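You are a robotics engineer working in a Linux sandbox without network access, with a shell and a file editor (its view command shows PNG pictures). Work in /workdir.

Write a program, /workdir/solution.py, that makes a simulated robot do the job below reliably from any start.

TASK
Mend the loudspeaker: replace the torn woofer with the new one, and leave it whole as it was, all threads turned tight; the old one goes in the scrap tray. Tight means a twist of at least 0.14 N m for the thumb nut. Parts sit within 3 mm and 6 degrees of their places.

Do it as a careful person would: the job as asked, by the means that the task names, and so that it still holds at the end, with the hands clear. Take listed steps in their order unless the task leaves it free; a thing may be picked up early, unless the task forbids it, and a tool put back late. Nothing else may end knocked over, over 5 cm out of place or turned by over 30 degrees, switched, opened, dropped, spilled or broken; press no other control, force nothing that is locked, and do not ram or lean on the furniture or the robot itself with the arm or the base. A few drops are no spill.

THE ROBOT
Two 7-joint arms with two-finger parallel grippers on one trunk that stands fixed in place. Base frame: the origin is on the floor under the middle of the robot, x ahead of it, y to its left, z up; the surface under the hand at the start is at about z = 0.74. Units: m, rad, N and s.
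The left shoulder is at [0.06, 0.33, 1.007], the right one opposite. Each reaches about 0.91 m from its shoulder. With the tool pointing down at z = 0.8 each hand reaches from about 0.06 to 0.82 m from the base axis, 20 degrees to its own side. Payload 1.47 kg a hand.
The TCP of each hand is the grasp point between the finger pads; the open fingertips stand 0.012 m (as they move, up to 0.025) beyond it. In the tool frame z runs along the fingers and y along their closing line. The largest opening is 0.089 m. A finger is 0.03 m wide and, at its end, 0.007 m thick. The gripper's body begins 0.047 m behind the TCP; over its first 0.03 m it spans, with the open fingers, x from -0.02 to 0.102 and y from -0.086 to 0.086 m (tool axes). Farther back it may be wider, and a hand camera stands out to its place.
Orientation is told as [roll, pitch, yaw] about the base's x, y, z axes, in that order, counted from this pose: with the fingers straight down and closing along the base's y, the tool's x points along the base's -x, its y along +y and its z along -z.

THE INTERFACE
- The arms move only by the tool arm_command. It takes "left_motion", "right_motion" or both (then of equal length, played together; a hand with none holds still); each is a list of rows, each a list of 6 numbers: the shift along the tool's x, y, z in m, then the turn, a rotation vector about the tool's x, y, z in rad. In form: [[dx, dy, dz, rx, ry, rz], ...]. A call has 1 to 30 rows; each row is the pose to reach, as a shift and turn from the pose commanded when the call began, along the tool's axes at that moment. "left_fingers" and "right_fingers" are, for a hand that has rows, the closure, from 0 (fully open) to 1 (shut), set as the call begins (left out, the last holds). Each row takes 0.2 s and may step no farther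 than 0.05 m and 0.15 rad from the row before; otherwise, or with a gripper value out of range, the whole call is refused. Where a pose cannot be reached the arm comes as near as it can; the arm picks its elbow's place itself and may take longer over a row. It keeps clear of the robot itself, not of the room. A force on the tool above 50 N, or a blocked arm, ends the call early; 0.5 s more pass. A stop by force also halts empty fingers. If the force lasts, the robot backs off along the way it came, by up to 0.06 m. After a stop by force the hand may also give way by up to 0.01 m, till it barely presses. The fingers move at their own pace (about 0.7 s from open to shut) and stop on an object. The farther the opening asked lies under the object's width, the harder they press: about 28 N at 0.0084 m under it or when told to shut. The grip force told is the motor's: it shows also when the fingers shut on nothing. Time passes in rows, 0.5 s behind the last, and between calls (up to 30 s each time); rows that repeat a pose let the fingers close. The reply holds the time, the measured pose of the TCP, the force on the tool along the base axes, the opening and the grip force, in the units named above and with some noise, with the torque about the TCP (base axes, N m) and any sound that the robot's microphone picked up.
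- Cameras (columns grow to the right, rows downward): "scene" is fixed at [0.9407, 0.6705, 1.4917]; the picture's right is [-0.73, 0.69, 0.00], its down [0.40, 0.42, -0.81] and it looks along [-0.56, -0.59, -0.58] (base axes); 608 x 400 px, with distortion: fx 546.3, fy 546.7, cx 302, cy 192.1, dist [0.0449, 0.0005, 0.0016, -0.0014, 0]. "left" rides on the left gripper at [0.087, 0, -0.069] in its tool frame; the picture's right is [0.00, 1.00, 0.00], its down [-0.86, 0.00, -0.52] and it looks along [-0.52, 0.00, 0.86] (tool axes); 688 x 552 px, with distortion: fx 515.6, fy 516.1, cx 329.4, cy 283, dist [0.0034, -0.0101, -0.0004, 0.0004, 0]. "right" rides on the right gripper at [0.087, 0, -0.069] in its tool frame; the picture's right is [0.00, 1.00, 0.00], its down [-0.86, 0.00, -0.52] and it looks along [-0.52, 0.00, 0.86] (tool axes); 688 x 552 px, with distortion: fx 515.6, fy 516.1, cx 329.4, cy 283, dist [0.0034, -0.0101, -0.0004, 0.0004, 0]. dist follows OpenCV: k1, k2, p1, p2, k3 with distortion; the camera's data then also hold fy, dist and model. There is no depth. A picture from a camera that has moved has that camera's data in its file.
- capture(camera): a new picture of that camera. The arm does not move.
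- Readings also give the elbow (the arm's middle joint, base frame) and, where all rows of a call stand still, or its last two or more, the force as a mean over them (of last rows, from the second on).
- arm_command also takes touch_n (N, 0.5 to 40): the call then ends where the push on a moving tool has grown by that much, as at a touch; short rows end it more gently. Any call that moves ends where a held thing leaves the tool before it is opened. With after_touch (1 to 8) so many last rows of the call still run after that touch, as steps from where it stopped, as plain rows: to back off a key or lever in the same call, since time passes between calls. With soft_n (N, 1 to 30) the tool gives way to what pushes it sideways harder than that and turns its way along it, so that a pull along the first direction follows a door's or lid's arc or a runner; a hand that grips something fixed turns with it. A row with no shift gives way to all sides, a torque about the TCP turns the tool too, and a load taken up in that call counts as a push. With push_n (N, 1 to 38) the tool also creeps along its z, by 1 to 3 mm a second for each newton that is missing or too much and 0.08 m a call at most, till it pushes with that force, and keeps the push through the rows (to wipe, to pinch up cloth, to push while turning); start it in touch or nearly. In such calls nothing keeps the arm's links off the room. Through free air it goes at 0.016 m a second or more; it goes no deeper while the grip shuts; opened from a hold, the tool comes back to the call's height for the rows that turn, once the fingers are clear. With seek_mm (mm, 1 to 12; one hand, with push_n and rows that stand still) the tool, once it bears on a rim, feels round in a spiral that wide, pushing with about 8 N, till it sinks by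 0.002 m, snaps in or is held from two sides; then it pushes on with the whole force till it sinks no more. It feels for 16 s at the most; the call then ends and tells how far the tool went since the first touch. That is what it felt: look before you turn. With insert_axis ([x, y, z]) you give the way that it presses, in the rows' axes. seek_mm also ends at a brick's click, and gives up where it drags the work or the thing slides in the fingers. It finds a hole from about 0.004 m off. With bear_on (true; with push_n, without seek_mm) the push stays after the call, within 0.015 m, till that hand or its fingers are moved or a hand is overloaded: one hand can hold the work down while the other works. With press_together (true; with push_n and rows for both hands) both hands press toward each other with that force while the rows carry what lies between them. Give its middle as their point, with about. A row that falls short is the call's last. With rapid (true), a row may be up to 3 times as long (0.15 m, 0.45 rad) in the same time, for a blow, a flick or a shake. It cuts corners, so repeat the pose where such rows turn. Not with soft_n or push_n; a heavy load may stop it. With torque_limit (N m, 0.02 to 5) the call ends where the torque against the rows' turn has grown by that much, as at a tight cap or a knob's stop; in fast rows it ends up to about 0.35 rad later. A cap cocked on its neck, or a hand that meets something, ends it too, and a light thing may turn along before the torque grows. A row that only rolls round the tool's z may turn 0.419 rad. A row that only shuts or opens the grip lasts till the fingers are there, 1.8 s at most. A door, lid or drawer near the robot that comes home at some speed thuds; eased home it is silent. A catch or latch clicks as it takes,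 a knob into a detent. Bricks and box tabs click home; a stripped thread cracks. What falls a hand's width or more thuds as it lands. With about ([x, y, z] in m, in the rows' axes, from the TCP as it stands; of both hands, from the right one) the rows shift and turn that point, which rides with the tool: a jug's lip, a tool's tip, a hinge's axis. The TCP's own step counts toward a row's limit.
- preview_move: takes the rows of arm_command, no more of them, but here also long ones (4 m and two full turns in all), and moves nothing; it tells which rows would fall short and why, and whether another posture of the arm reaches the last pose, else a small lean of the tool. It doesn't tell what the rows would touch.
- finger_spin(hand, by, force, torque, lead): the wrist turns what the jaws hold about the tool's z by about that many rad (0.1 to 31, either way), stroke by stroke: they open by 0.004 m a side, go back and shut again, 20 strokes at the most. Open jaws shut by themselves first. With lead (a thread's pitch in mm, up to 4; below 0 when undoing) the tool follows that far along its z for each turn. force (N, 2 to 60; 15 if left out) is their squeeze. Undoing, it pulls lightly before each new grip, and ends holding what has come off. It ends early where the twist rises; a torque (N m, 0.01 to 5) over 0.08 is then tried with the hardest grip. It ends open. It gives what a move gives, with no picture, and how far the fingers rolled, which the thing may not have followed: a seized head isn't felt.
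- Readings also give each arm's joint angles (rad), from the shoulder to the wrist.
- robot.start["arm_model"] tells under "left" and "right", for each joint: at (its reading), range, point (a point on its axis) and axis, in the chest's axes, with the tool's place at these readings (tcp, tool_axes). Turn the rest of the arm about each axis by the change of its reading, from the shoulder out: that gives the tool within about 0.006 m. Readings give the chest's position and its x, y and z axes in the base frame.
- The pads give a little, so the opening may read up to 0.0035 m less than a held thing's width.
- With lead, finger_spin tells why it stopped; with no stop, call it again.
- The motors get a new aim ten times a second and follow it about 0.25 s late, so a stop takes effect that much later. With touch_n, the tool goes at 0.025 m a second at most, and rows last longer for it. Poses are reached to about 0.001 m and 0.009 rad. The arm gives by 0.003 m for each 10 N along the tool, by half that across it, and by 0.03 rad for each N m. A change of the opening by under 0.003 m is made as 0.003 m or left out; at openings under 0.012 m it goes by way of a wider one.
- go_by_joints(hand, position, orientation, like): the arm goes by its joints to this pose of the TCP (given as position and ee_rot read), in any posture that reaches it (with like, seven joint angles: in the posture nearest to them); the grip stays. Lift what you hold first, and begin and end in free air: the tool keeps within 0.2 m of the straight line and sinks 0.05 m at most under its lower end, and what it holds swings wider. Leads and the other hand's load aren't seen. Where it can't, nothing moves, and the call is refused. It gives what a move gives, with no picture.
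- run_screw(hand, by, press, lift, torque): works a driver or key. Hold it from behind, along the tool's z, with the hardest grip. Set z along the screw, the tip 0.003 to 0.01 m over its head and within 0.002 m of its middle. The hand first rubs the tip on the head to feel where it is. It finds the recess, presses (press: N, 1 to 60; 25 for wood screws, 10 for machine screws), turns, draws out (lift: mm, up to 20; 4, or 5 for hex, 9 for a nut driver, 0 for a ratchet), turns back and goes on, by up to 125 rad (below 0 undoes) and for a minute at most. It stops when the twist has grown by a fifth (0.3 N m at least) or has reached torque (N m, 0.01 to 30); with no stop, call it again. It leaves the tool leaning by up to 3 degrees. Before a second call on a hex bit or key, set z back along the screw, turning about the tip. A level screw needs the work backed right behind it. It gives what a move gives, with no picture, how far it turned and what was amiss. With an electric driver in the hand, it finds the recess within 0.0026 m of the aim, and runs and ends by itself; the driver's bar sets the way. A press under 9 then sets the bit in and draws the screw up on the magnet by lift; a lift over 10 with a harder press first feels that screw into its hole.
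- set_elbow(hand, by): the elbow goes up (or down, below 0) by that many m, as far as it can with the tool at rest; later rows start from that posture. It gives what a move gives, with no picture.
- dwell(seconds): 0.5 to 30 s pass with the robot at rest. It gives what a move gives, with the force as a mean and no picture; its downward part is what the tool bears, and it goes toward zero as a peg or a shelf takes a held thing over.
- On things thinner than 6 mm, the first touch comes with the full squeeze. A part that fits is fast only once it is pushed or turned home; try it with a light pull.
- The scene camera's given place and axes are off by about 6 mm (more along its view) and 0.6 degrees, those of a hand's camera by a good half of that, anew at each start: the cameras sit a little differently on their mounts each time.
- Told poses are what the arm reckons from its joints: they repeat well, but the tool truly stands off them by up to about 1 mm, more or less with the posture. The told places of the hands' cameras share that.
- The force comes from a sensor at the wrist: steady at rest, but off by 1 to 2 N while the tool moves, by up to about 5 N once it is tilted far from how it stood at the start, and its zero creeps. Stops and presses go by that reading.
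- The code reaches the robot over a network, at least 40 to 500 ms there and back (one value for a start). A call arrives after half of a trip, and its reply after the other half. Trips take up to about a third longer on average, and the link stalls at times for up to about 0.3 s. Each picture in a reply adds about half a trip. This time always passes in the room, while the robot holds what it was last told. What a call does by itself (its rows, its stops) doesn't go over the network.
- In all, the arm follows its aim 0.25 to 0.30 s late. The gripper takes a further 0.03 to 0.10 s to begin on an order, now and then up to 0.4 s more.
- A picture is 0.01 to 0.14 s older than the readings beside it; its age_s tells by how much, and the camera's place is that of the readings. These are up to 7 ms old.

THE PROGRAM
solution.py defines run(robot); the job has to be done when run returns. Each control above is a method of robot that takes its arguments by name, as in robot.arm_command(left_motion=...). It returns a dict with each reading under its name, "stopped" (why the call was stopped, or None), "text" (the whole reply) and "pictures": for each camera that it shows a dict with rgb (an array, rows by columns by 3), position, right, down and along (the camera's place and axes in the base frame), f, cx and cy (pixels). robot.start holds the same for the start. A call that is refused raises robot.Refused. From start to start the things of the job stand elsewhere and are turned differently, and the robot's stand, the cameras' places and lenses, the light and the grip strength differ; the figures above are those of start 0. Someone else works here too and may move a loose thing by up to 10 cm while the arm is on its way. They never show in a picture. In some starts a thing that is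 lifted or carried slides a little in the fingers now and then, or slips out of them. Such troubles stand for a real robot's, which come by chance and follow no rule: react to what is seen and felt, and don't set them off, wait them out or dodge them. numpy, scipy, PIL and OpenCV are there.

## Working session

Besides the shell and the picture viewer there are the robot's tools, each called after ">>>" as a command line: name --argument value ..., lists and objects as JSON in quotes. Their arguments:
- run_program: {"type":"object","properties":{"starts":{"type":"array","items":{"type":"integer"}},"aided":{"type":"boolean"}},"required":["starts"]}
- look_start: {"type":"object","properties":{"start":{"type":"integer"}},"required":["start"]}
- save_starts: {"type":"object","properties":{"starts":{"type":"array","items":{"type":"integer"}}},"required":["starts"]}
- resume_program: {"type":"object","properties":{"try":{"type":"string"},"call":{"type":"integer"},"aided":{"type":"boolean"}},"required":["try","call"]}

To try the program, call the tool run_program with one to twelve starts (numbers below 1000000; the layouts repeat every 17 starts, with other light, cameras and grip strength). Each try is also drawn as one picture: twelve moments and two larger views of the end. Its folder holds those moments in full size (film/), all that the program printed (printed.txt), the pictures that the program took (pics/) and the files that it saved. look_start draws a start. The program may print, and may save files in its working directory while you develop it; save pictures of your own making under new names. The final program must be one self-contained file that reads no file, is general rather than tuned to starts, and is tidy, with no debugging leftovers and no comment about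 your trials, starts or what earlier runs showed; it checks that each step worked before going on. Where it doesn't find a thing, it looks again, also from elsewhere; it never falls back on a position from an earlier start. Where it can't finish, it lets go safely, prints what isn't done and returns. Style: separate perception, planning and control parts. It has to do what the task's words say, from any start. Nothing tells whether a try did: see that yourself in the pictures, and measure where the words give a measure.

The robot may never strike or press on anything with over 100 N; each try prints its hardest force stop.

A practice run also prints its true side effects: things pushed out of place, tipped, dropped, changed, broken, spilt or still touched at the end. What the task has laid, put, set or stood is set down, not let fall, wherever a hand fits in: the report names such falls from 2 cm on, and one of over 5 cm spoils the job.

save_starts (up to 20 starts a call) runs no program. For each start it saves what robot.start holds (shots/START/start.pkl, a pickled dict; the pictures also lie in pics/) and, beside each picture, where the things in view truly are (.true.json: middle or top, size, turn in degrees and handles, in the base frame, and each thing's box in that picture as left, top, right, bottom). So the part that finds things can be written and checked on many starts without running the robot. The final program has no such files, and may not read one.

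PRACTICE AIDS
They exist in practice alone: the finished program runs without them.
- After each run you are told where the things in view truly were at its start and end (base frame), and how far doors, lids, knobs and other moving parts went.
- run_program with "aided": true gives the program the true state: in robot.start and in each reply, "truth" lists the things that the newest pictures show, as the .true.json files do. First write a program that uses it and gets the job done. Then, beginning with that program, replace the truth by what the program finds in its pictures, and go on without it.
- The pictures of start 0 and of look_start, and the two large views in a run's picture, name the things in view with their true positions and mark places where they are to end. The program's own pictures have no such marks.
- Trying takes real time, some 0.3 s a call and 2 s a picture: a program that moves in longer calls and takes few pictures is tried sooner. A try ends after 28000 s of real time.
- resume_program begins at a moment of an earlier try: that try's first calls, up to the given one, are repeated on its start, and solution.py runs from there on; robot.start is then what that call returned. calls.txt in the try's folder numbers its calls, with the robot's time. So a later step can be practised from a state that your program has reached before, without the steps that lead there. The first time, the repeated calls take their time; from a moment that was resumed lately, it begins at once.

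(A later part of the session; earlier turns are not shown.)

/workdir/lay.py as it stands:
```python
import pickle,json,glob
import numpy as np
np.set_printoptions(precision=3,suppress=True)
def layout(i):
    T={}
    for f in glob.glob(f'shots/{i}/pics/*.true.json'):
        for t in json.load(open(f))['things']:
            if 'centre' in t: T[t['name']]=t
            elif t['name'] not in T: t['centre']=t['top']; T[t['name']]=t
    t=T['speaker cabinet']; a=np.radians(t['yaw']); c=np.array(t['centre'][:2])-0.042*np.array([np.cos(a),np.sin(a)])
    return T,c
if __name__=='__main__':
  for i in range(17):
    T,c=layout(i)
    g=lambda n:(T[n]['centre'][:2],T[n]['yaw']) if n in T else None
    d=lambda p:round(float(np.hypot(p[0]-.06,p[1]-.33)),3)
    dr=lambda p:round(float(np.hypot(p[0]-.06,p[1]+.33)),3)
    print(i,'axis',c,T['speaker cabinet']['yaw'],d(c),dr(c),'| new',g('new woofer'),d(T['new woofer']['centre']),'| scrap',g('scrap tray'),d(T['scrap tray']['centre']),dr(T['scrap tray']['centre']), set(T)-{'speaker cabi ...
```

```bash
cd /workdir && cat src/b_see.py
```

```text
# --------------------------------------------------------------------------
# The parts
#
# The cabinet's frame lies in its baffle, on the woofer's axis, with x toward
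# the tweeter. The frames of woofer, guard and nut lie in their seating faces.
# --------------------------------------------------------------------------

TABLE_Z = 0.74
CABINET_HEIGHT = 0.122
CABINET_BACK, CABINET_FRONT, CABINET_SIDE = -0.083, 0.167, 0.0775
STUDS = np.array([0.062 * heading(a) for a in THIRDS])
STUD_HEIGHT = 0.013
FLANGE = 0.004              # thickness of a woofer's flange
WOOFER_DEPTH = 0.056        # from the flange down to the magnet's foot
KNOB_TOP = 0.037
NUT_SEAT = 0.006            # a tight nut's foot, over the baffle
NUT_LOOSE = 0.012           # the foot of a nut that only rests on its stud
NUT_HEIGHT = 0.018
TRAY_FLOOR, TRAY_HALF = 0.004, 0.09
PITCH = 0.001


def arc(radius, z, count, centre=(0, 0), span=(0, 2 * np.pi), wall=0.0):
    """Edge points as rows of place, outward normal and the height of the wall below them."""
    angles = span[0] + (span[1] - span[0]) * (np.arange(count) + 0.5) / count
    normals = np.array([heading(a) for a in angles])
    return np.c_[at_height(centre, z) + radius * normals, normals, np.full(count, wall)]


def rectangle(back, front, side, z, pitch=0.009):
    corners = np.array([[front, -side, z], [front, side, z], [back, side, z], [back, -side, z]])
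    rows = []
    for a, b in zip(corners, np.roll(corners, -1, axis=0)):
        length = np.linalg.norm(b - a)
        along = (b - a) / length
        for s in np.linspace(0.015, length - 0.015, int(length / pitch)):
            rows.append(np.r_[a + s * along, np.cross(along, UP), 0.0])
    return np.array(rows)


def eared_rim(z, wall):
    rim = [arc(0.0565, z, 20, span=(a + 0.22, a + 1.87), wall=wall) for a in THIRDS]
    ears = [arc(0.009, z, 12, stud, (a - 1.9, a + 1.9), wall) for a, stud in zip(THIRDS, STUDS)]
    return np.vstack(rim + ears)


def raised(edges, z):
    return edges + np.r_[z * UP, np.zeros(4)]


BOX_EDGES = np.vstack([rectangle(-0.0823, 0.166, 0.0768, -0.0027),
                       arc(0.0307, 0.002, 36, (0.1192, 0), wall=0.002)])
STUD_EDGES = arc(0.0021, STUD_HEIGHT, 16)
WOOFER_EDGES = np.vstack([eared_rim(0.0036, 0.0036), arc(0.0418, 0.0032, 60)])
RING_EDGES = np.vstack([arc(0.0496, 0.0017, 54), eared_rim(0.0017, 0.0)])
KNOB_EDGES = arc(0.0109, 0.0363, 24)
NUT_EDGES = np.vstack([arc(0.0101, 0.0174, 32), arc(0.0105, 0.0166, 24, wall=0.0095)])
LOUDSPEAKER_EDGES = np.vstack([BOX_EDGES, raised(RING_EDGES[:114], FLANGE), raised(KNOB_EDGES, FLANGE)])


class Part(namedtuple("Part", "name edges plane period grip width")):
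    """A kind of thing.

    plane is the height at which most of its edges lie, period the turn after which it looks the
    same, grip the TCP's height over its frame when it is held, width the opening in that grip.
    """

    def spread(self, rise, lean=0.0):
        """How far a fit may move it, along and about its own axes."""
        return np.array([0.01, 0.01, rise, lean, lean, 0.1 * (self.period > 0)])

    def turned_like(self, pose, yaw):
        """Of the poses in which it looks the same as in this one, that nearest to the yaw."""
        return pose.nudged([0, 0, 0, 0, 0, yaw - pose.yaw + wrap(pose.yaw - yaw, self.period or 1e-9)])


NEW_WOOFER = Part("new woofer", WOOFER_EDGES, 0.003, THIRDS[1], 0.026, 0.0236)
OLD_WOOFER = NEW_WOOFER._replace(name="torn woofer")
GUARD = Part("guard", np.vstack([RING_EDGES, KNOB_EDGES]), 0.0017, THIRDS[1], 0.0518, 0.0226)
NUT = Part("thumb nut", NUT_EDGES, 0.0174, 0.0, 0.032, 0.0212)
NUTS = [NUT._replace(name=f"{which} thumb nut") for which in ("first", "second", "third")]
SCRAP_TRAY = Part("scrap tray", rectangle(-0.089, 0.089, 0.089, 0.024), 0.024, np.pi / 2, None, None)
CABINET = Part("cabinet", BOX_EDGES, 0.0, 2 * np.pi, None, None)
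LOUDSPEAKER = CABINET._replace(edges=LOUDSPEAKER_EDGES)


def from_cabinet(cabinet, points):
    """How far points lie outside the cabinet's outline (below 0: inside it)."""
    local = cabinet.inverse().point(points)
    along = np.maximum(CABINET_BACK - local[..., 0], local[..., 0] - CABINET_FRONT)
    return outside(along, np.abs(local[..., 1]) - CABINET_SIDE)


# --------------------------------------------------------------------------
# Perception
# --------------------------------------------------------------------------

HAND_CAMERA = Pose(np.array([0.087, 0.0, -0.069]),
                   np.array([[0, 1, 0], [-0.857, 0, -0.516], [-0.516, 0, 0.857]]).T)
MOUNT_SPREAD = np.r_[[0.003] * 3, [0.006] * 3]
ANY_WAY = np.array([0.01, 0.01, 0.01, 0.1, 0.1, 0.1])
PADS = 0.02                 # how far beyond the TCP the pads pinch

# A part as found: its pose, how well the picture's edges agree (0 to 1), the share in view.
Sighting = namedtuple("Sighting", "pose agreement share")


def fingertip(opening):
    """How far the fingertips stand beyond the TCP."""
    return 0.025 - 0.013 * (max(opening - 0.025, 0) / 0.064) ** 2


def slants(tones, floor):
    """Per pixel, the direction of the edge as a doubled angle, damped where it is faint."""
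    gx = cv2.Sobel(tones, cv2.CV_32F, 1, 0, scale=0.125)
    gy = cv2.Sobel(tones, cv2.CV_32F, 0, 1, scale=0.125)
    xx, yy, xy = (gx * gx).sum(2), (gy * gy).sum(2), (gx * gy).sum(2)
    return np.dstack([xx - yy, 2 * xy]) / (xx + yy + floor ** 2)[..., None]


def doubled(normals):
    x, y = normals[:, 0], normals[:, 1]
    return np.c_[x * x - y * y, 2 * x * y]


def sample(image, pixels):
    return cv2.remap(image, pixels.astype(np.float32), None, cv2.INTER_LINEAR)


class Picture:
    """A picture with its camera. `mount` corrects the camera's told pose."""

    def __init__(self, shot, mount=None, opening=None):
        self.shot = shot
        self.mount = np.zeros(6) if mount is None else mount
        u, _, vt = np.linalg.svd(np.array([shot["right"], shot["down"], shot["along"]], float).T)
        self.told = Pose(np.array(shot["position"], float), u @ vt)
        logs = np.log(cv2.GaussianBlur(shot["rgb"].astype(np.float32), (0, 0), 0.9) + 20)
        red, green, blue = cv2.split(logs)
        self.tones = np.dstack([logs.mean(2), red - blue, green - (red + blue) / 2])
        self.slants = slants(self.tones, 0.015)
        self.clear = np.ones(logs.shape[:2], np.uint8)
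        if opening is not None:
            self._hide_fingers(opening)

    def _hide_fingers(self, opening):
        tip = fingertip(opening)
        finger = np.array([[0.012, 0, tip], [0.012, 0.007, tip], [-0.014, 0, tip],
                           [-0.016, 0, tip - 0.03], [-0.016, 0, -0.03], [0.012, 0.016, tip - 0.04],
                           [0.012, 0.022, tip - 0.06]]) + [0, opening / 2, 0]
        for side in (-1, 1):
            pixels = self._lens(HAND_CAMERA.nudged(self.mount).inverse().point(finger * [1, side, 1]))
            cv2.fillConvexPoly(self.clear, cv2.convexHull(pixels.round().astype(np.int32)), 0)
        self.clear = cv2.erode(self.clear, np.ones((13, 13), np.uint8))

    def _lens(self, points):
        shot = self.shot
        k1, k2, p1, p2, k3 = shot.get("dist", np.zeros(5))
        depth = np.maximum(points[..., 2], 1e-4)
        x, y = (np.clip(points[..., i] / depth, -1.5, 1.5) for i in (0, 1))
        r = x * x + y * y
        u = x * k + 2 * p1 * x * y + p2 * (r + 2 * x * x)
        v = y * k + p1 * (r + 2 * y * y) + 2 * p2 * x * y
        return np.stack([shot["cx"] + shot["f"] * u, shot["cy"] + shot.get("fy", shot["f"]) * v], -1)

    def camera(self, mount=None):
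        return self.told.nudged(self.mount if mount is None else mount)

    def project(self, points, mount=None):
        return self._lens(self.camera(mount).inverse().point(points))

    def in_view(self, pixels):
        return sample(self.clear, pixels) > 0

    def colours(self, points):
        """The colours at those of the points that are in view."""
        pixels = self.project(points)[None]
        return sample(self.shot["rgb"], pixels)[self.in_view(pixels)].astype(float)

    def from_above(self, centre, half, grain):
        """The tones of a level square round centre (columns along x, rows along y), and what of it is in view."""
        steps = grain * np.arange(-round(half / grain), round(half / grain) + 1)
        x, y = np.meshgrid(steps, steps)
        pixels = self.project(centre + np.dstack([x, y, 0 * x]))
        blur = 0.4 * grain * self.shot["f"] / np.linalg.norm(self.told.p - centre)
        return sample(cv2.GaussianBlur(self.tones, (0, 0), blur), pixels), self.in_view(pixels)

    def trace(self, edges, pose):
        """Where the edges should show: their points in the part's frame, pixels and pixel normals."""
        facing = ((pose.inverse().point(self.camera().p) - edges[:, :3]) * edges[:, 3:6]).sum(1) > 0
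        points = edges[:, :3] - np.outer(facing * edges[:, 6], UP)
        pixels = self.project(pose.point(points))
        along = self.project(pose.point(points + 1e-4 * np.cross(UP, edges[:, 3:6]))) - pixels
        along /= np.linalg.norm(along, axis=1, keepdims=True) + 1e-12
        return points, pixels, along[:, ::-1] * [1, -1]

    def nearest_edges(self, pixels, normals, reach):
        """The best edge within reach along each normal, and a weight for it."""
        steps = np.arange(-reach - 1, reach + 1.01, 0.5)
        line = pixels[:, None] + normals[:, None] * steps[None, :, None]
        along = (normals[:, ::-1] * [1, -1])[:, None]
        profile = sum(sample(self.tones, line + k * along) for k in (-1.5, 0, 1.5)) / 3
        slope, steps = np.linalg.norm(profile[:, 2:] - profile[:, :-2], axis=2), steps[2:-2]
        before, here, after = slope[:, :-2], slope[:, 1:-1], slope[:, 2:]
        merit = here * (here >= before) * (here > after) * np.exp(-(steps / reach) ** 2)
        best = np.arange(len(pixels)), merit.argmax(1)
        a, b, c = before[best], here[best], after[best]
        offset = steps[best[1]] + 0.25 * (a - c) / np.minimum(a - 2 * b + c, -1e-6)
        found = (merit[best] > 0) & self.in_view(line).all(1)
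        return pixels + normals * (found * offset)[:, None], found * b * b / (b * b + 0.03 ** 2)


def judge(pictures, edges, pose):
    marks = []
    for picture in pictures:
        _, pixels, normals = picture.trace(edges, pose)
        agree = (sample(picture.slants, pixels[None])[0] * doubled(normals)).sum(1)
        marks.extend(agree[picture.in_view(pixels[None])[0]])
    return Sighting(pose, float(np.mean(marks)) if marks else 0.0, len(marks) / len(edges) / len(pictures))


def narrowing(reach):
    """Search widths in pixels, from reach down."""
    return [3, 3] if reach <= 3 else [reach] + narrowing(int(0.7 * reach))


def refine(pictures, edges, guess, spread, reaches, calibrate=False):
    """Fit the edges to the pictures. With calibrate, the mount that they share is fitted too."""
    spread = np.r_[spread, MOUNT_SPREAD * calibrate]
    free = np.flatnonzero(spread)
    state = np.r_[np.zeros(6), pictures[0].mount]
    for reach in reaches:
        matches = []
        for picture in pictures:
            points, pixels, normals = picture.trace(edges, guess.nudged(state[:6]))
            matches.append((picture, points, normals, *picture.nearest_edges(pixels, normals, reach)))

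        def misses(x):
            pose = guess.nudged(x[:6])
            return np.concatenate([((picture.project(pose.point(points), x[6:]) - found) * normals).sum(1)
                                   for picture, points, normals, found, _ in matches])

        miss, trust = misses(state), np.concatenate([match[-1] for match in matches])
        slopes = np.array([(misses(state + 1e-5 * np.eye(12)[i]) - miss) / 1e-5 for i in free]).T
        prior, step = spread[free] ** -2.0, np.zeros(len(free))
        for _ in range(6):
            weight = trust / (1 + (4 * (miss + slopes @ step) / reach) ** 2) / (reach / 2) ** 2
            step = np.linalg.solve(slopes.T @ (slopes * weight[:, None]) + np.diag(prior),
                                   -slopes.T @ (weight * miss) - prior * state[free])
        state[free] += step
        for picture in pictures:
            picture.mount = state[6:].copy()
    return judge(pictures, edges, guess.nudged(state[:6]))


def candidates(picture, part, centre, radius, count):
    """Level poses at centre's height, within radius of it, where the part's flat edges show best.

    Also tells by about how many pixels they may be off.
    """
    edges = part.edges[np.abs(part.edges[:, 2] - part.plane) < 0.007]
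    extent = np.hypot(edges[:, 0], edges[:, 1]).max()
    pixel = np.linalg.norm(picture.told.p - centre) / picture.shot["f"]
    grain = max(pixel, extent / 60, radius / 160)
    span, margin = round(radius / grain), round(extent / grain) + 1
    tones, seen = picture.from_above(centre + part.plane * UP, (span + margin) * grain, grain)
    field = slants(tones, 0.02) * cv2.erode(seen.astype(np.uint8), np.ones((5, 5), np.uint8))[..., None]
    field = cv2.GaussianBlur(field, (0, 0), 0.8)
    best = np.full((2 * span + 1,) * 2, -np.inf)
    best_yaw = np.zeros_like(best)
    for yaw in np.linspace(0, part.period, int(part.period / 0.06) + 1, endpoint=False):
        spin = turn(yaw * UP)
        columns, rows = ((edges[:, :3] @ spin.T)[:, :2] / grain).round().astype(int).T + margin
        template = np.zeros((2 * margin + 1, 2 * margin + 1, 2), np.float32)
        np.add.at(template, (rows, columns), doubled(edges[:, 3:6] @ spin.T))
        score = cv2.matchTemplate(field, template, cv2.TM_CCORR)
        best_yaw[score > best] = yaw
        best = np.maximum(best, score)
    poses = []
    for _ in range(count):
        row, column = np.unravel_index(best.argmax(), best.shape)
        poses.append(Pose.level(centre + grain * np.array([column - span, row - span, 0]), best_yaw[row, column]))
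        cv2.circle(best, (int(column), int(row)), max(3, margin // 3), -1e9, -1)
    return poses, max(5, round(2.5 * grain / pixel))


def hue_shares(picture, pose, radii, z):
    """Of a ring on a part: the shares that are yellow and red."""
    rgb = picture.colours(pose.point(np.vstack([arc(r, z, 24)[:, :3] for r in radii])))
    if len(rgb) == 0:
        return 0.0, 0.0
    red, green, blue = rgb.T
    return np.mean((blue < 0.5 * green) & (green > 0.5 * red)), np.mean((green < 0.5 * red) & (blue > 0.6 * green))


def is_brass(rgb):
    red, green, blue = np.moveaxis(np.asarray(rgb, float), -1, 0)
    return (blue < 0.48 * red) & (blue < 0.7 * green) & (green < 0.95 * red)


def coloured_as(picture, part, pose):
    if part is NEW_WOOFER:
        return hue_shares(picture, pose, (0.03, 0.037), 0.0)[0] > 0.5
    if part is OLD_WOOFER:
        return hue_shares(picture, pose, (0.03, 0.037), 0.0)[0] < 0.2
    if part is SCRAP_TRAY:
        return hue_shares(picture, pose, (0.06, 0.075), TRAY_FLOOR)[1] > 0.4
    if part in NUTS:
        top = picture.colours(pose.point(arc(0.007, NUT_HEIGHT, 24)[:, :3]))
        glare = (top[:, 0] > 245) & (top[:, 2] < 235)
        return (is_brass(top) | glare).sum() > 0.5 * len(top)
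    return True


def ranked(sightings):
    return sorted((s for s in sightings if s.share > 0.35), key=lambda s: -s.agreement * s.share ** 0.5)


def detect(picture, part, centre, radius):
    """Sightings of the part at about centre's height and within radius of it, the best first."""
    guesses, reach = candidates(picture, part, centre, radius, 4)
    found = ranked(refine([picture], part.edges, guess, part.spread(0.002), narrowing(reach)) for guess in guesses)
    return [s for s in found if coloured_as(picture, part, s.pose)]


def recognise(pictures, part, lead, others=()):
    """The part's pose near the lead, as the pictures show it together, or None. It is not at one of the others."""
    guesses = [lead] + [s.pose for picture in pictures for s in detect(picture, part, lead.p, 0.04)[:3]]
    spread = part.spread(0.004, 0.05 * (part.period == THIRDS[1]))
    for found in ranked(refine(pictures, part.edges, guess, spread, narrowing(12)) for guess in guesses):
        if (found.agreement > 0.6 and all(apart(found.pose.p, other) > 0.012 for other in others)
                and any(coloured_as(picture, part, found.pose) for picture in pictures)):
            return found.pose
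    return None


def nut_on_stud(pictures, stud):
    """The pose of the nut on this stud, or None."""
    guesses = [Pose.level(stud + foot * UP) for foot in (NUT_SEAT, NUT_LOOSE)]
    for found in ranked(refine(pictures, NUT.edges, guess, NUT.spread(0.003), narrowing(8)) for guess in guesses):
        if found.agreement > 0.55 and apart(found.pose.p, stud) < 0.004:
            return found.pose
    return None


def cabinet_exactly(pictures, pose):
    """The cabinet's pose, sharpened by the tips of its studs or the nuts on them."""
    offsets = []
    for stud in pose.point(STUDS):
        tip = refine(pictures, STUD_EDGES, Pose.level(stud), NUT.spread(0.0003) * [0.2, 0.2, 1, 0, 0, 0], narrowing(4))
        found = nut_on_stud(pictures, stud) or (tip.pose if tip.agreement > 0.5 else Pose.level(stud))
        offsets.append(at_height(found.p - stud, 0.0))
    return pose.shifted(np.median(offsets, axis=0))


def pose_in_hand(picture, part, hand, expected):
    """The best sighting of a held part, which may have slid or swung between the pads.

    Of a nut, the one view tells only how far down it sits.
    """
    spread = np.array([0.0001, 0.0001, 0.004, 0, 0, 0]) if part in NUTS else ANY_WAY
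    best = refine([picture], part.edges, expected, spread, narrowing(6))
    if best.agreement > 0.8:
        return best
    pads = hand.nudged([0, 0, -PADS, 0, 0, 0])
    grasp = pads.inverse() @ expected
    swings = [0] if part in NUTS else np.radians([0, -12, 12, -28, 28, -45, 45])
    others = ranked(refine([picture], part.edges, pads.nudged([0, 0, -down, 0, swing, 0]) @ grasp, spread, narrowing(9))
                    for swing in swings for down in (0, 0.003, 0.006, 0.009))
    return others[0] if others and others[0].agreement > best.agreement + 0.08 else best


class TableMap:
    """Where round the cabinet the pictures have shown bare table top."""

    HALF, GRAIN = 0.5, 0.005

    def __init__(self, cabinet):
        self.cabinet = cabinet
        self.centre = cabinet.p - CABINET_HEIGHT * UP
        steps = self.GRAIN * np.arange(-round(self.HALF / self.GRAIN), round(self.HALF / self.GRAIN) + 1)
        x, y = np.meshgrid(steps, steps)
        self.points = self.centre + np.dstack([x, y, 0 * x])
        self.bare = np.zeros(x.shape, bool)

    def add(self, picture):
        """Bare table is coloured like the ground beside the cabinet, and joined to it without an edge."""
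        tones, seen = picture.from_above(self.centre, self.HALF, self.GRAIN)
        gap = from_cabinet(self.cabinet, self.points)
        beside = seen & (gap > 0.03) & (gap < 0.2) & (self.points[..., 0] > self.centre[0])
        if beside.sum() < 200:
            return
        lighter = beside & (tones[..., 0] >= np.median(tones[beside][:, 0]))
        alike = (np.abs(tones - np.median(tones[lighter], axis=0)) < [0.5, 0.15, 0.07]).all(2)
        even = cv2.morphologyEx(tones[..., 0], cv2.MORPH_GRADIENT, np.ones((3, 3))) < 0.14
        _, patches = cv2.connectedComponents((seen & alike & even).astype(np.uint8), connectivity=4)
        self.bare |= (patches > 0) & np.isin(patches, patches[beside])

    def clear_places(self, radius):
        """The points that have nothing but bare table within radius."""
        bare = cv2.medianBlur(np.pad(self.bare, 2).astype(np.uint8), 3)
        return self.points[cv2.distanceTransform(bare, cv2.DIST_L2, 5)[2:-2, 2:-2] * self.GRAIN > radius]
```

```bash
cd /workdir && ls runs | tail -15; cat lg.sh; grep -n "TROUBLE\|== STEP" runs/011_start49/log.txt | head -40; grep -n "TROUBLE" runs/011_start18/log.txt
```

```text
009_start33
009_start7
010_start3
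011_start10
011_start13
011_start18
011_start29
011_start38
011_start39
011_start40
011_start43
011_start44
011_start45
011_start47
011_start49
#!/bin/bash
# usage: lg.sh run from to [width]
sed -n "$2,$3p" runs/$1/log.txt | sed -E 's/ +/ /g; s/\[ /[/g; s/ \]/]/g; s/ o \[(-?[0-9.]+) (-?[0-9.]+) (-?[0-9.]+)\]/ y\3/; s/np.float64//g; s/array//g; s/^([0-9]+ t[0-9]+) .*>([a-z_]+>[a-z_]+) p/\1 \2/; s/in row ([0-9]+) \(left hand\)/r\1/' | cut -c1-${4:-170}
3:== STEP get_ready []
36:== STEP draw_near []
71:== STEP take_off_nut [0]
152:== STEP take_off_nut [1]
219:TROUBLE 173 the second thumb nut met something on its way
226:TROUBLE 177 the second thumb nut met something on its way
233:TROUBLE 181 the second thumb nut met something on its way
240:TROUBLE 185 the second thumb nut met something on its way
247:TROUBLE 189 the second thumb nut met something on its way
254:TROUBLE 193 the second thumb nut met something on its way
261:TROUBLE 197 the second thumb nut met something on its way
268:TROUBLE 201 the second thumb nut met something on its way
275:TROUBLE 205 the second thumb nut met something on its way
282:TROUBLE 209 the second thumb nut met something on its way
289:TROUBLE 213 the second thumb nut met something on its way
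296:TROUBLE 217 the second thumb nut met something on its way
297:TROUBLE 217 the second thumb nut met something on its way
644:TROUBLE 473 the second thumb nut met something on its way
649:TROUBLE 475 the second thumb nut met something on its way
654:TROUBLE 477 the second thumb nut met something on its way
842:TROUBLE 625 the third thumb nut has slid in the fingers
```

```bash
cd /workdir && ./lg.sh 011_start49 200 232 200; echo; ./lg.sh 011_start18 628 665 200
```

```text
157 t324 come_down>feel [0.7469 0.2481 0.9071] y0.229 F [-0.1 0.6 0.1] Mz 0.01 w 0.0281 q7 -2.676 es 0.03 
158 t325 grip>fingers [0.7468 0.2497 0.9075] y0.231 F [-1.37 1.84 0.41] Mz 0.01 w 0.0207 q7 -2.676 es 0.02 
159 t329 undo>stroke [0.7467 0.2497 0.9081] y-0.45 F [-1.5 2.8 -0.3] Mz 0.0 w 0.0207 q7 2.674 es -0.03 
160 t330 lifts_off>feel [0.7468 0.2497 0.9081] y-0.45 F [-0.7 1.9 0.] Mz 0.0 w 0.0207 q7 2.676 es -0.03 STOP row 3 (left hand): the force on the tool changed by as much 
161 t331 regrip>fingers [0.7471 0.2485 0.9086] y-0.454 F [-0.3 0.71 -0.23] Mz 0.01 w 0.0278 q7 2.676 es -0.03 
162 t335 undo>regrip [0.7471 0.2492 0.9247] y0.223 F [-0.2 0.6 0.1] Mz 0.01 w 0.0278 q7 -2.691 es 0.02 
163 t336 come_down>settle [0.7464 0.2488 0.9261] y0.239 F [-0.1 0.6 -0.5] Mz -0.01 w 0.0278 q7 -2.676 es 0.02 
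164 t338 come_down>feel [0.7473 0.2485 0.909] y0.239 F [-0.3 0.3 0.4] Mz 0.0 w 0.0278 q7 -2.669 es 0.03 
165 t339 grip>fingers [0.7459 0.2494 0.9086] y0.241 F [-1.17 1.85 0.29] Mz 0.03 w 0.0207 q7 -2.665 es 0.03 
166 t342 undo>stroke [0.7461 0.2497 0.9107] y-0.438 F [-2.3 2.9 0.] Mz 0.01 w 0.0207 q7 2.684 es -0.03 
167 t344 lifts_off>feel [0.7464 0.2489 0.9168] y-0.443 F [-0.1 0.6 -0.2] Mz 0.0 w 0.0207 q7 2.683 es -0.03 
168 t346 carry_nut>feel [0.7463 0.2482 0.9323] y-0.443 F [0. 0.5 -0.3] Mz 0.0 w 0.0207 q7 2.693 es -0.02 
169 t348 carry_nut>feel [0.7495 0.2869 0.9318] y-1.515 F [-0.2 0.5 -0.2] Mz 0.0 w 0.0207 q7 1.607 es -0.02 
170 t350 carry_nut>feel [0.7267 0.3246 0.9327] y-1.513 F [0.3 0.3 -0.3] Mz 0.02 w 0.0207 q7 1.534 es -0.03 
171 t353 carry_nut>feel [0.6831 0.3433 0.9325] y-1.513 F [0.3 1. -0.6] Mz 0.0 w 0.0207 q7 1.48 es -0.04 
172 t355 carry_nut>feel [0.6827 0.3429 0.9121] y-1.513 F [-0.3 0.7 0.8] Mz 0.0 w 0.0207 q7 1.477 es -0.04 STOP row 6 (left hand): the force on the tool changed by as much 
173 pic take_off_nut>park_nut>carry_nut>check_hold
 # pose_in_hand ('second thumb nut', 'p [0.6826 0.3429 0.88] y -86.7 tilt 0.1 | err mm [-0.4 -0.1 3.] true yaw -106.0 tilt 0', 'a 0.80', 'change', ([0. , 0. , 1.9]), (0.0))
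 # check_hold SLID
TROUBLE 173 the second thumb nut met something on its way
174 t356 carry_nut>feel [0.6829 0.3429 0.913] y-1.513 F [0.1 0.5 0.] Mz 0.0 w 0.0207 q7 1.477 es -0.04 
175 t357 carry_nut>feel [0.6846 0.3445 0.913] y-1.522 F [-0.1 0.5 -0.1] Mz 0.01 w 0.0207 q7 1.464 es -0.04 
176 t359 carry_nut>feel [0.6843 0.3448 0.9121] y-1.522 F [-0.5 0.6 0.7] Mz 0.01 w 0.0207 q7 1.464 es -0.04 STOP row 3 (left hand): the force on the tool changed by as much 
177 pic free_hand>park_nut>carry_nut>check_hold
 # pose_in_hand ('second thumb nut', 'p [0.6843 0.3448 0.8799] y -87.2 tilt 0.1 | err mm [0.3 -0.2 2.9] true yaw -107.0 tilt 0', 'a 0.82', 'change', ([0. , 0. , -0.1]), (0.0))
 # check_hold False
TROUBLE 177 the second thumb nut met something on its way
178 t360 carry_nut>feel [0.6843 0.3446 0.9128] y-1.522 F [-0.2 0.5 -0.1] Mz 0.01 w 0.0207 q7 1.466 es -0.04 
179 t361 carry_nut>feel [0.6836 0.343 0.9127] y-1.522 F [-0.1 0.5 -0.1] Mz 0.02 w 0.0207 q7 1.468 es -0.04 
180 t362 carry_nut>feel [0.6837 0.3433 0.9122] y-1.522 F [-0.4 0.8 0.2] Mz 0.0 w 0.0207 q7 1.468 es -0.04 STOP row 3 (left hand): the force on the tool changed by as much 
181 pic free_hand>park_nut>carry_nut>check_hold
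 # pose_in_hand ('second thumb nut', 'p [0.6837 0.3433 0.8794] y -87.2 tilt 0.1 | err mm [-0.3 -0.7 2.4] true yaw -107.0 tilt 0', 'a 0.82', 'change', ([-0. , -0. , -0.7]), (0.0))
 # check_hold False

462 t836 pick>close_on [0.6 0.1081 0.9326] y-1.636 F [-0.2 0.6 0.3] Mz 0.01 w 0.0288 q7 1.984 es 0.03 
463 pic put_on_nut>pick_nut>pick>close_on
464 t837 close_on>settle [0.6006 0.1076 0.9195] y-1.627 F [-0.7 0.3 0.2] Mz 0.01 w 0.0288 q7 2.002 es 0.03 
465 t838 close_on>settle [0.6001 0.1086 0.9198] y-1.635 F [-0.7 0.5 0.1] Mz 0.01 w 0.0288 q7 1.997 es 0.03 
466 t839 close_on>settle [0.6004 0.1084 0.9191] y-1.635 F [-0.7 0.5 0.4] Mz 0.01 w 0.0288 q7 1.991 es 0.03 
467 t841 close_on>feel [0.6 0.1081 0.8938] y-1.635 F [-0.7 0.5 0.5] Mz 0.02 w 0.0288 q7 1.998 es 0.03 
468 t842 grip>fingers [0.6 0.1081 0.8938] y-1.627 F [-0.55 0.41 0.12] Mz 0.01 w 0.0216 q7 2.007 es 0.03 
 # close_on ('second thumb nut', 'moved', ([-0.1, 0.1, 0.]))
469 pic put_on_nut>pick_nut>pick
 # pose_in_hand ('second thumb nut', 'p [0.6001 0.1082 0.8619] y -93.2 tilt 0.0 | err mm [0.1 0.2 -0.1] true yaw -99.0 tilt 0', 'a 0.77', 'change', ([-0. , 0. , -0.1]), (0.0))
470 t844 pick>feel [0.6007 0.1079 0.9099] y-1.627 F [-0.6 0.1 -0.1] Mz 0.01 w 0.0216 q7 2.002 es 0.03 
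471 t844 carry_nut>feel [0.6006 0.1082 0.9116] y-1.627 F [-0.5 0.2 -0.3] Mz 0.01 w 0.0216 q7 2.0 es 0.03 
472 t847 carry_nut>feel [0.5816 0.085 0.9113] y-2.614 F [0.3 0.2 -2.1] Mz -0.01 w 0.0209 q7 1.121 es 0.05 STOP row 8 (left hand): the force on the tool changed by as much 
473 pic put_on_nut>start_nut>carry_nut>check_hold
 # pose_in_hand ('second thumb nut', 'p [0.5819 0.085 0.8735] y -149.8 tilt 0.2 | err mm [0.9 0. -0.5] true yaw -150.0 tilt 0', 'a 0.85', 'change', ([-0. , -0. , -5.9]), (0.0))
 # check_hold SLID
TROUBLE 473 the second thumb nut met something on its way
474 t848 carry_nut>feel [0.5817 0.085 0.9112] y-2.606 F [-0.1 0.2 -0.7] Mz 0.01 w 0.0209 q7 1.124 es 0.05 STOP row 2 (left hand): the force on the tool changed by as much 
475 pic free_hand>park_nut>carry_nut>check_hold
 # pose_in_hand ('second thumb nut', 'p [0.5816 0.0849 0.8736] y -149.3 tilt 0.4 | err mm [0.6 -0.1 -0.4] true yaw -150.0 tilt 0', 'a 0.86', 'change', ([-0. , -0. , 0.2]), (0.0))
 # check_hold False
TROUBLE 475 the second thumb nut met something on its way
476 t850 carry_nut>feel [0.5817 0.085 0.9116] y-2.606 F [-0.4 0.3 -0.3] Mz 0.01 w 0.0209 q7 1.124 es 0.05 STOP row 2 (left hand): the force on the tool changed by as much 
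477 pic free_hand>park_nut>carry_nut>check_hold
 # pose_in_hand ('second thumb nut', 'p [0.5818 0.0849 0.8736] y -149.3 tilt 0.2 | err mm [0.8 -0.1 -0.4] true yaw -150.0 tilt 0', 'a 0.84', 'change', ([-0. , -0. , -0.2]), (0.0))
 # check_hold False
TROUBLE 477 the second thumb nut met something on its way
478 t851 carry_nut>feel [0.5816 0.0849 0.9171] y-2.606 F [-0.2 0.2 -0.6] Mz 0.01 w 0.0209 q7 1.127 es 0.04 
479 t853 carry_nut>feel [0.6007 0.1084 0.9176] y-2.431 F [-0.7 0. 0.] Mz 0.01 w 0.0209 q7 1.241 es 0.04 
480 t854 carry_nut>feel [0.6006 0.1082 0.9055] y-2.431 F [-0.9 0.4 0.] Mz 0.01 w 0.0209 q7 1.244 es 0.04 
481 t857 lower_on>feel [0.6003 0.1081 0.8992] y-2.431 F [-0.4 0.2 0.6] Mz 0.01 w 0.0209 q7 1.246 es 0.04 STOP row 10 (left hand): the force on the tool changed by as muc 
482 t858 let_go>fingers [0.6003 0.1081 0.8991] y-2.431 F [-0.49 0.25 0.33] Mz 0.01 w 0.0295 q7 1.246 es 0.04 
483 t859 park_nut>let_go [0.6002 0.1082 0.9338] y-2.431 F [-1. 0.1 -0.4] Mz 0.01 w 0.0295 q7 1.234 es 0.04 
-- pass after call 483
484 t860 two_views>view [0.5995 0.1078 0.9796] y-2.431 F [-0.4 0.1 -0.3] Mz 0.01 w 0.0295 q7 1.218 es 0.03 
485 t861 two_views>view [0.5158 0.0891 0.9789] y-2.321 F [-0.6 0. 0.3] Mz 0.0 w 0.0883 q7 1.367 es 0.02 
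486 pic put_on_nut>look_at_nut>look_at_cabinet>find>two_views>view
487 t866 two_views>view [0.5198 0.0959 0.9801] y1.36 F [-0.4 0. 0.1] Mz 0.01 w 0.0883 q7 -1.23 es 0.03 
```

```bash
cd /workdir && grep -n "TROUBLE\|== STEP\|scrap_plan" runs/011_start47/log.txt | cut -c1-200 | head -40; grep -n "TROUBLE\|== STEP\|scrap_plan" runs/011_start13/log.txt | cut -c1-200 | head -40
```

```text
3:== STEP get_ready []
36:== STEP draw_near []
47:== STEP take_off_nut [0]
153:== STEP take_off_nut [1]
233:== STEP take_off_nut [2]
316:== STEP take_off_guard []
362:== STEP scrap_woofer []
374:   # scrap_plan (array([ 0.6307, -0.26  ,  0.8004]), 0.4)
390:TROUBLE 306 a pose was out of reach
416:   # scrap_plan (array([ 0.6309, -0.2599,  0.8003]), 0.4)
433:TROUBLE 338 a pose was out of reach
461:   # scrap_plan (array([ 0.6329, -0.2605,  0.7997]), 0.4)
477:TROUBLE 371 a pose was out of reach
505:   # scrap_plan (array([ 0.6329, -0.2606,  0.7993]), 0.4)
523:TROUBLE 406 a pose was out of reach
550:   # scrap_plan (array([ 0.6306, -0.2602,  0.8002]), 0.4)
565:TROUBLE 437 a pose was out of reach
593:   # scrap_plan (array([ 0.6331, -0.2606,  0.7997]), 0.4)
614:TROUBLE 475 a pose was out of reach
645:   # scrap_plan (array([ 0.6332, -0.2605,  0.7993]), 0.4)
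660:TROUBLE 510 a pose was out of reach
686:   # scrap_plan (array([ 0.6331, -0.2605,  0.7994]), 0.4)
703:TROUBLE 542 a pose was out of reach
733:   # scrap_plan (array([ 0.633 , -0.2604,  0.7997]), 0.4)
748:TROUBLE 576 a pose was out of reach
774:   # scrap_plan (array([ 0.6329, -0.2605,  0.7988]), 0.4)
792:TROUBLE 609 a pose was out of reach
821:   # scrap_plan (array([ 0.633 , -0.2606,  0.8001]), 0.4)
835:TROUBLE 641 a pose was out of reach
864:   # scrap_plan (array([ 0.6331, -0.2604,  0.7994]), 0.4)
883:TROUBLE 678 a pose was out of reach
884:TROUBLE 678 a pose was out of reach
3:== STEP get_ready []
36:== STEP draw_near []
47:== STEP take_off_nut [0]
151:== STEP take_off_nut [1]
231:== STEP take_off_nut [2]
312:== STEP take_off_guard []
359:== STEP scrap_woofer []
371:   # scrap_plan (array([ 0.6332, -0.2619,  0.7995]), 0.4)
388:TROUBLE 304 a pose was out of reach
414:   # scrap_plan (array([ 0.6332, -0.2617,  0.8002]), 0.4)
431:TROUBLE 336 a pose was out of reach
462:   # scrap_plan (array([ 0.6333, -0.2618,  0.7996]), 0.4)
477:TROUBLE 371 a pose was out of reach
504:   # scrap_plan (array([ 0.6332, -0.2616,  0.7998]), 0.4)
522:TROUBLE 405 a pose was out of reach
549:   # scrap_plan (array([ 0.631 , -0.2611,  0.7997]), 0.4)
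564:TROUBLE 436 a pose was out of reach
594:   # scrap_plan (array([ 0.6333, -0.2617,  0.7995]), 0.4)
612:TROUBLE 473 a pose was out of reach
641:   # scrap_plan (array([ 0.6312, -0.261 ,  0.7996]), 0.4)
656:TROUBLE 506 a pose was out of reach
681:   # scrap_plan (array([ 0.6332, -0.2618,  0.7997]), 0.4)
696:TROUBLE 535 a pose was out of reach
723:   # scrap_plan (array([ 0.6308, -0.2611,  0.7998]), 0.4)
740:TROUBLE 568 a pose was out of reach
742:TROUBLE 569 the torn woofer slipped out of the fingers
746:TROUBLE 571 a pose was out of reach
775:TROUBLE 596 the torn woofer is nowhere to be seen
776:TROUBLE 596 the torn woofer is nowhere to be seen
```

```bash
cd /workdir && cat rp.py; ./lg.sh 011_start49 36 72 220 | grep "#"; ./lg.sh 011_start49 140 160 220 | grep "#"; ls runs/011_start49 runs/011_start49/pics | head -30
```

```text
exec(open('pt.py').read())
from PIL import Image
def metas(run):
    ms=pickle.load(open(f'runs/{run}/meta.pkl','rb'))
    fs=[f for f in sorted(glob.glob(f'runs/{run}/pics/*.png'),key=lambda f:int(f.split('/')[-1].split('_')[0])) if '/000_' not in f]
    if len(fs)!=len(ms): print('count differs',len(fs),len(ms))
    for m,f in zip(ms,fs): m['file']=f
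    return {m['n']:m for m in ms}
def rpic(run,n,M=None):
    m=(M or metas(run))[n]
    cam=m['cam']
    d=json.load(open(m['file'][:-3]+'json'))
    d['rgb']=np.array(Image.open(m['file']).convert('RGB'))
    return Picture(d,m['mount'] if cam=='left' else None,m['opening'] if cam=='left' else None)
 # recognise ('cabinet', 'p [0.714 0.2513 0.8634] y -135.8 tilt 0.0 | err mm [-0.2 -1.9 1.4] true yaw -136.0 tilt 0', 0.93)
 # nut_on_stud ('p [0.6695 0.2081 0.8695] y 0.0 tilt 0.0 | err mm [-0.5 -1.9 1.5] true yaw -136.0 tilt 0', (([-0.1, 0.1, 6.4]), 0.9))
 # nut_on_stud ('p [0.7738 0.2347 0.8693] y 0.0 tilt 0.0 | err mm [-0.2 -2.3 1.3] true yaw -136.0 tilt 0', (([0.2, 0.2, 6.2]), 0.89))
 # nut_on_stud ('p [0.6985 0.3116 0.869] y 0.0 tilt 0.0 | err mm [-0.5 -2.4 1.] true yaw -136.0 tilt 0', (([-0.3, 0.2, 5.9]), 0.89))
 # cabinet_exactly ('p [0.7139 0.2515 0.8631] y -135.8 tilt 0.0 | err mm [-0.3 -1.7 1.1] true yaw -136.0 tilt 0', ([-0.1, 0.2, 0.]))
 # close_on ('guard', 'moved', ([0.1, -0.4, -0.]))
 # recognise ('cabinet', 'p [0.6857 0.2603 0.8633] y -130.6 tilt 0.0 | err mm [-0.9 -2.4 1.3] true yaw -131.0 tilt 0', 0.94)
 # nut_on_stud ('p [0.6453 0.2134 0.8695] y 0.0 tilt 0.0 | err mm [0.3 -1.6 1.5] true yaw -131.0 tilt 0', (([-0. , 0.1, 6.4]), 0.89))
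 # nut_on_stud ('p [0.7467 0.2489 0.8694] y 0.0 tilt 0.0 | err mm [-0.3 -2.1 1.4] true yaw -131.0 tilt 0', (([0. , 0.1, 6.3]), 0.89))
 # nut_on_stud ('p [0.6651 0.3189 0.869] y 0.0 tilt 0.0 | err mm [0.1 -3.1 1.] true yaw -131.0 tilt 0', (([-0.1, 0.1, 5.9]), 0.86))
 # cabinet_exactly ('p [0.6856 0.2604 0.8631] y -130.6 tilt 0.0 | err mm [-0.9 -2.3 1.1] true yaw -131.0 tilt 0', ([-0. , 0.1, 0.]))
 # recognise ('cabinet', 'p [0.6856 0.2603 0.8633] y -130.6 tilt 0.0 | err mm [-0.9 -2.4 1.3] true yaw -131.0 tilt 0', 0.96)
 # nut_on_stud ('[(([0.666, 0.177, 0.862]), -132.0, 0), (([0.747, 0.251, 0.868]), -131.0, 0), (([0.665, 0.322, 0.868]), -131.0, 0)]', None)
 # nut_on_stud ('p [0.7467 0.249 0.8693] y 0.0 tilt 0.0 | err mm [-0.3 -2. 1.3] true yaw -131.0 tilt 0', (([0.1, 0.1, 6.2]), 0.89))
 # nut_on_stud ('p [0.6649 0.3191 0.8688] y 0.0 tilt 0.0 | err mm [-0.1 -2.9 0.8] true yaw -131.0 tilt 0', (([-0.2, 0.3, 5.7]), 0.83))
 # cabinet_exactly ('p [0.6857 0.2605 0.8631] y -130.6 tilt 0.0 | err mm [-0.8 -2.2 1.1] true yaw -131.0 tilt 0', ([0.1, 0.1, 0.]))
 # nut_on_stud ('[(([0.666, 0.177, 0.862]), -132.0, 0), (([0.747, 0.251, 0.868]), -131.0, 0), (([0.665, 0.322, 0.868]), -131.0, 0)]', None)
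 # recognise ('first thumb nut', 'p [0.6657 0.1752 0.8634] y 0.0 tilt 0.0 | err mm [-0.3 -1.8 1.4] true yaw -132.0 tilt 0', 0.93)
 # recognise ('cabinet', 'p [0.6856 0.2603 0.8633] y -130.6 tilt 0.0 | err mm [-0.9 -2.4 1.3] true yaw -131.0 tilt 0', 0.96)
 # nut_on_stud ('[(([0.666, 0.177, 0.862]), -132.0, 0), (([0.747, 0.251, 0.868]), -131.0, 0), (([0.665, 0.322, 0.868]), -131.0, 0)]', None)
 # nut_on_stud ('p [0.7467 0.249 0.8693] y 0.0 tilt 0.0 | err mm [-0.3 -2. 1.3] true yaw -131.0 tilt 0', (([0.1, 0.1, 6.2]), 0.89))
 # nut_on_stud ('p [0.6649 0.3191 0.8688] y 0.0 tilt 0.0 | err mm [-0.1 -2.9 0.8] true yaw -131.0 tilt 0', (([-0.2, 0.3, 5.7]), 0.83))
 # cabinet_exactly ('p [0.6857 0.2605 0.8631] y -130.6 tilt 0.0 | err mm [-0.8 -2.2 1.1] true yaw -131.0 tilt 0', ([0.1, 0.1, 0.]))
 # nut_on_stud ('p [0.7467 0.249 0.8693] y 0.0 tilt 0.0 | err mm [-0.3 -2. 1.3] true yaw -131.0 tilt 0', (([0. , 0. , 6.2]), 0.89))
runs/011_start49:
calls.txt
film
film.png
log.txt
meta.pkl
pics
printed.txt
solution.py
states.pkl

runs/011_start49/pics:
000_left.json
000_left.png
000_right.json
000_right.png
000_scene.json
000_scene.png
005_scene.json
005_scene.png
008_left.json
008_left.png
011_left.json
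011_left.png
013_left.json
013_left.png
016_left.json
016_left.png
018_left.json
018_left.png
```

```bash
cd /workdir && ./lg.sh 011_start47 366 420 260; echo; grep -n "scrap_plan" runs/009_start13/log.txt | head; python3 lay.py 2>/dev/null | head -30
```

```text
288 t556 two_views>view [0.5055 -0.1837 0.9787] y1.039 F [0.1 0. -0.6] Mz -0.01 w 0.0888 q7 -1.201 es 0.01 
289 pic scrap_woofer>find>two_views>view
 # recognise ('scrap tray', 'p [0.6446 -0.2744 0.7404] y 75.4 tilt 0.0 | err mm [-1.4 1.6 0.4] true yaw -105.0 tilt 0', 0.99)
290 t559 two_views>view [0.6088 0.0752 0.9792] y1.394 F [0.1 -0.9 -0.3] Mz -0.01 w 0.0888 q7 -1.304 es 0.00 
291 pic scrap_woofer>find>two_views>view
292 t564 two_views>view [0.6059 0.0692 0.9793] y-2.278 F [0. 0.1 -0.6] Mz -0.02 w 0.0888 q7 1.204 es -0.03 
293 pic scrap_woofer>find>two_views>view
 # recognise ('torn woofer', 'p [0.6073 0.0719 0.8618] y 36.5 tilt 0.2 | err mm [-1. -0.1 0.1] true yaw -84.0 tilt 0', 0.96)
 # scrap_plan (([0.6307, -0.26 , 0.8004]), 0.4)
294 t571 pick>close_on [0.6057 0.0909 0.9795] y1.686 F [-0.5 0.6 0.3] Mz 0.02 w 0.034 q7 -1.367 es 0.02 
295 t572 pick>close_on [0.6059 0.0904 0.9243] y1.688 F [-0.6 0.2 0.] Mz 0.03 w 0.034 q7 -1.422 es 0.02 
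296 pic scrap_woofer>pick>close_on
297 t573 close_on>settle [0.6058 0.0865 0.9113] y1.677 F [-0.6 0.5 -0.2] Mz 0.02 w 0.034 q7 -1.459 es 0.01 
298 t574 close_on>settle [0.6054 0.0846 0.9112] y1.686 F [-0.8 0.6 -0.2] Mz 0.04 w 0.034 q7 -1.449 es 0.01 
299 t575 close_on>settle [0.6055 0.0848 0.9111] y1.686 F [-0.9 0.5 -0.3] Mz 0.04 w 0.034 q7 -1.449 es 0.01 
300 t577 close_on>feel [0.6069 0.0752 0.8879] y1.686 F [-0.6 0.5 0.] Mz 0.02 w 0.034 q7 -1.457 es 0.02 
301 t578 grip>fingers [0.6069 0.0754 0.8876] y1.688 F [-0.34 0.41 0.08] Mz 0.11 w 0.0241 q7 -1.457 es 0.01 
 # close_on ('torn woofer', 'moved', ([0. , 0.1, 0.]))
302 pic scrap_woofer>pick
 # pose_in_hand ('torn woofer', 'p [0.6066 0.0723 0.8616] y -83.5 tilt 0.1 | err mm [-0.7 0.3 -0.1] true yaw -84.0 tilt 0', 'a 0.96', 'change', ([-0.4, -0.7, -0.2]), (0.1))
303 t580 pick>feel [0.6067 0.0751 0.9021] y1.686 F [-0.3 0.8 -4.5] Mz 0.0 w 0.0241 q7 -1.438 es 0.01 
304 t583 set_down>carry [0.6066 0.0747 0.9725] y1.688 F [-0.6 0.7 -4.9] Mz 0.02 w 0.0241 q7 -1.351 es 0.01 
305 t586 set_down>carry [0.6079 -0.2364 0.9732] y2.361 F [0.1 0.5 -5.] Mz -0.03 w 0.0241 q7 -0.026 es -0.01 
306 t589 set_down>carry [0.6227 -0.2534 0.8807] y2.36 F [-0.3 0. -4.6] Mz 0.0 w 0.0241 q7 -0.003 es -0.00 ['left hand out of reach, approached as far as the arm can: row 6 (row 6: the arm is stretched; short by 0.02 m and 0.0 rad)']
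TROUBLE 306 a pose was out of reach
307 t590 seat>carry [0.607 -0.236 0.973] y2.36 F [-0.5 0.6 -4.7] Mz -0.01 w 0.0241 q7 0.014 es -0.00 
308 t595 seat>carry [0.608 0.0749 0.9722] y1.691 F [-0.9 0.4 -4.8] Mz 0.03 w 0.0241 q7 -1.299 es 0.03 
309 pic free_hand>seat>carry>check_hold
 # pose_in_hand ('torn woofer', 'p [0.6079 0.0716 0.9459] y -83.4 tilt 0.3 | err mm [-0.3 0.6 -0.8] true yaw -84.0 tilt 0', 'a 0.97', 'change', ([0.3, 0.3, -0.2]), (0.0))
 # check_hold False
310 t599 seat>feel [0.6075 0.0747 0.9028] y1.691 F [-0.6 0.5 -4.6] Mz 0.03 w 0.0241 q7 -1.361 es 0.04 
311 pic free_hand>seat>check_hold
 # pose_in_hand ('torn woofer', 'p [0.6069 0.0714 0.8764] y -83.4 tilt 0.3 | err mm [-0.4 0.5 -0.3] true yaw -84.0 tilt 0', 'a 0.97', 'change', ([0.2, -0.2, -0.3]), (0.1))
 # check_hold False
312 t600 seat>settle [0.6068 0.0755 0.9048] y1.691 F [-0.6 0.6 -4.7] Mz 0.02 w 0.0241 q7 -1.361 es 0.03 
313 t605 seat>feel [0.6072 0.0749 0.8878] y1.69 F [-0.2 0.6 -2.4] Mz 0.02 w 0.0241 q7 -1.377 es 0.04 STOP row 21 (left hand): the force on the tool changed by as muc 
314 t606 let_go>fingers [0.6064 0.0756 0.8881] y1.681 F [-0.69 0.63 -0.69] Mz 0.02 w 0.0344 q7 -1.386 es 0.04 
315 t608 seat>let_go [0.6047 0.0894 0.9202] y1.683 F [-0.3 0.5 -0.4] Mz 0.0 w 0.0344 q7 -1.382 es 0.03 
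-- pass after call 315
316 t609 two_views>view [0.6053 0.0892 0.979] y1.683 F [-0.5 0.7 -0.8] Mz 0.01 w 0.0344 q7 -1.326 es 0.03 
317 t612 two_views>view [0.5035 -0.183 0.9788] y1.037 F [0. 0.1 -0.8] Mz -0.01 w 0.0884 q7 -1.178 es 0.01 
318 pic scrap_woofer>find>two_views>view
319 t617 two_views>view [0.5583 -0.1306 0.9795] y-2.651 F [-0.1 0. -0.9] Mz -0.02 w 0.0884 q7 1.213 es -0.00 
320 pic scrap_woofer>find>two_views>view
 # recognise ('scrap tray', 'p [0.6448 -0.2743 0.7403] y 75.5 tilt 0.0 | err mm [-1.2 1.7 0.3] true yaw -105.0 tilt 0', 0.98)
321 t620 two_views>view [0.6048 0.069 0.9803] y-2.292 F [-0.3 -0.8 -0.5] Mz -0.01 w 0.0884 q7 1.237 es -0.02 
322 pic scrap_woofer>find>two_views>view
323 t625 two_views>view [0.6079 0.076 0.9806] y1.394 F [0.1 -0.1 -0.8] Mz -0.01 w 0.0884 q7 -1.271 es 0.01 
324 pic scrap_woofer>find>two_views>view
 # recognise ('torn woofer', 'p [0.607 0.0713 0.8621] y -83.6 tilt 0.2 | err mm [-0.2 0.3 0.4] true yaw -84.0 tilt 0', 0.97)
 # scrap_plan (([0.6309, -0.2599, 0.8003]), 0.4)
325 t629 pick>close_on [0.6038 0.0905 0.9786] y1.679 F [-0.8 0.7 -0.1] Mz 0.03 w 0.0348 q7 -1.332 es 0.03 
326 t631 pick>close_on [0.6044 0.091 0.9251] y1.679 F [-0.5 0.6 -0.1] Mz 0.0 w 0.0348 q7 -1.381 es 0.03 
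327 pic scrap_woofer>pick>close_on
328 t632 close_on>settle [0.6052 0.0848 0.9118] y1.681 F [-0.6 0.2 0.1] Mz 0.01 w 0.0348 q7 -1.384 es 0.03 

332:   # scrap_plan (array([ 0.631 , -0.2611,  0.7999]), 0.5)
0 axis [0.618 0.169] -78.0 0.581 0.749 | new ([0.425, 0.396], -119.0) 0.371 | scrap ([0.516, -0.178], -69.0) 0.683 0.481 
1 axis [0.518 0.092] -127.0 0.517 0.623 | new ([0.429, 0.358], -93.0) 0.37 | scrap ([0.413, -0.266], -78.0) 0.693 0.359 
2 axis [0.536 0.224] -103.0 0.488 0.731 | new ([0.572, 0.431], -90.0) 0.522 | scrap ([0.542, -0.094], -79.0) 0.642 0.537 
3 axis [0.553 0.118] -79.0 0.537 0.666 | new ([0.525, 0.349], -111.0) 0.465 | scrap ([0.566, -0.199], -83.0) 0.732 0.523 
4 axis [0.522 0.21 ] -113.0 0.478 0.711 | new ([0.507, 0.42], -96.0) 0.456 | scrap ([0.541, -0.144], -113.0) 0.675 0.516 
5 axis [0.6   0.129] -76.0 0.576 0.708 | new ([0.428, 0.401], -74.0) 0.375 | scrap ([0.392, -0.197], -128.0) 0.623 0.358 
6 axis [0.577 0.134] -140.0 0.553 0.695 | new ([0.523, 0.391], -119.0) 0.467 | scrap ([0.458, -0.178], -94.0) 0.645 0.426 
7 axis [0.623 0.201] -116.0 0.578 0.774 | new ([0.325, 0.321], -83.0) 0.265 | scrap ([0.341, -0.163], -63.0) 0.567 0.327 
8 axis [0.636 0.073] -71.0 0.631 0.703 | new ([0.489, 0.369], -109.0) 0.431 | scrap ([0.412, -0.243], -87.0) 0.672 0.363 
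9 axis [0.497 0.103] -115.0 0.492 0.615 | new ([0.441, 0.366], -85.0) 0.383 | scrap ([0.425, -0.256], -85.0) 0.69 0.372 
10 axis [0.355 0.111] -60.0 0.367 0.531 | new ([0.355, 0.341], -102.0) 0.295 | scrap ([0.364, -0.213], -87.0) 0.622 0.326 
11 axis [0.606 0.19 ] -108.0 0.564 0.754 | new ([0.522, 0.446], -99.0) 0.476 | scrap ([0.558, -0.136], -86.0) 0.682 0.534 
12 axis [0.618 0.067] -108.0 0.617 0.685 | new ([0.455, 0.317], -109.0) 0.395 | scrap ([0.5, -0.247], -92.0) 0.726 0.448 
13 axis [0.609 0.072] -84.0 0.606 0.68 | new ([0.538, 0.304], -64.0) 0.479 | scrap ([0.646, -0.276], -105.0) 0.843 0.588 
14 axis [0.558 0.185] -69.0 0.519 0.717 | new ([0.441, 0.467], -70.0) 0.405 | scrap ([0.43, -0.188], -101.0) 0.637 0.396 
15 axis [0.714 0.253] -136.0 0.659 0.876 | new ([0.48, 0.474], -88.0) 0.444 | scrap ([0.579, -0.061], -58.0) 0.65 0.585 
16 axis [0.53  0.173] -92.0 0.496 0.689 | new ([0.463, 0.379], -71.0) 0.406 | scrap ([0.575, -0.179], -88.0) 0.724 0.537 
```

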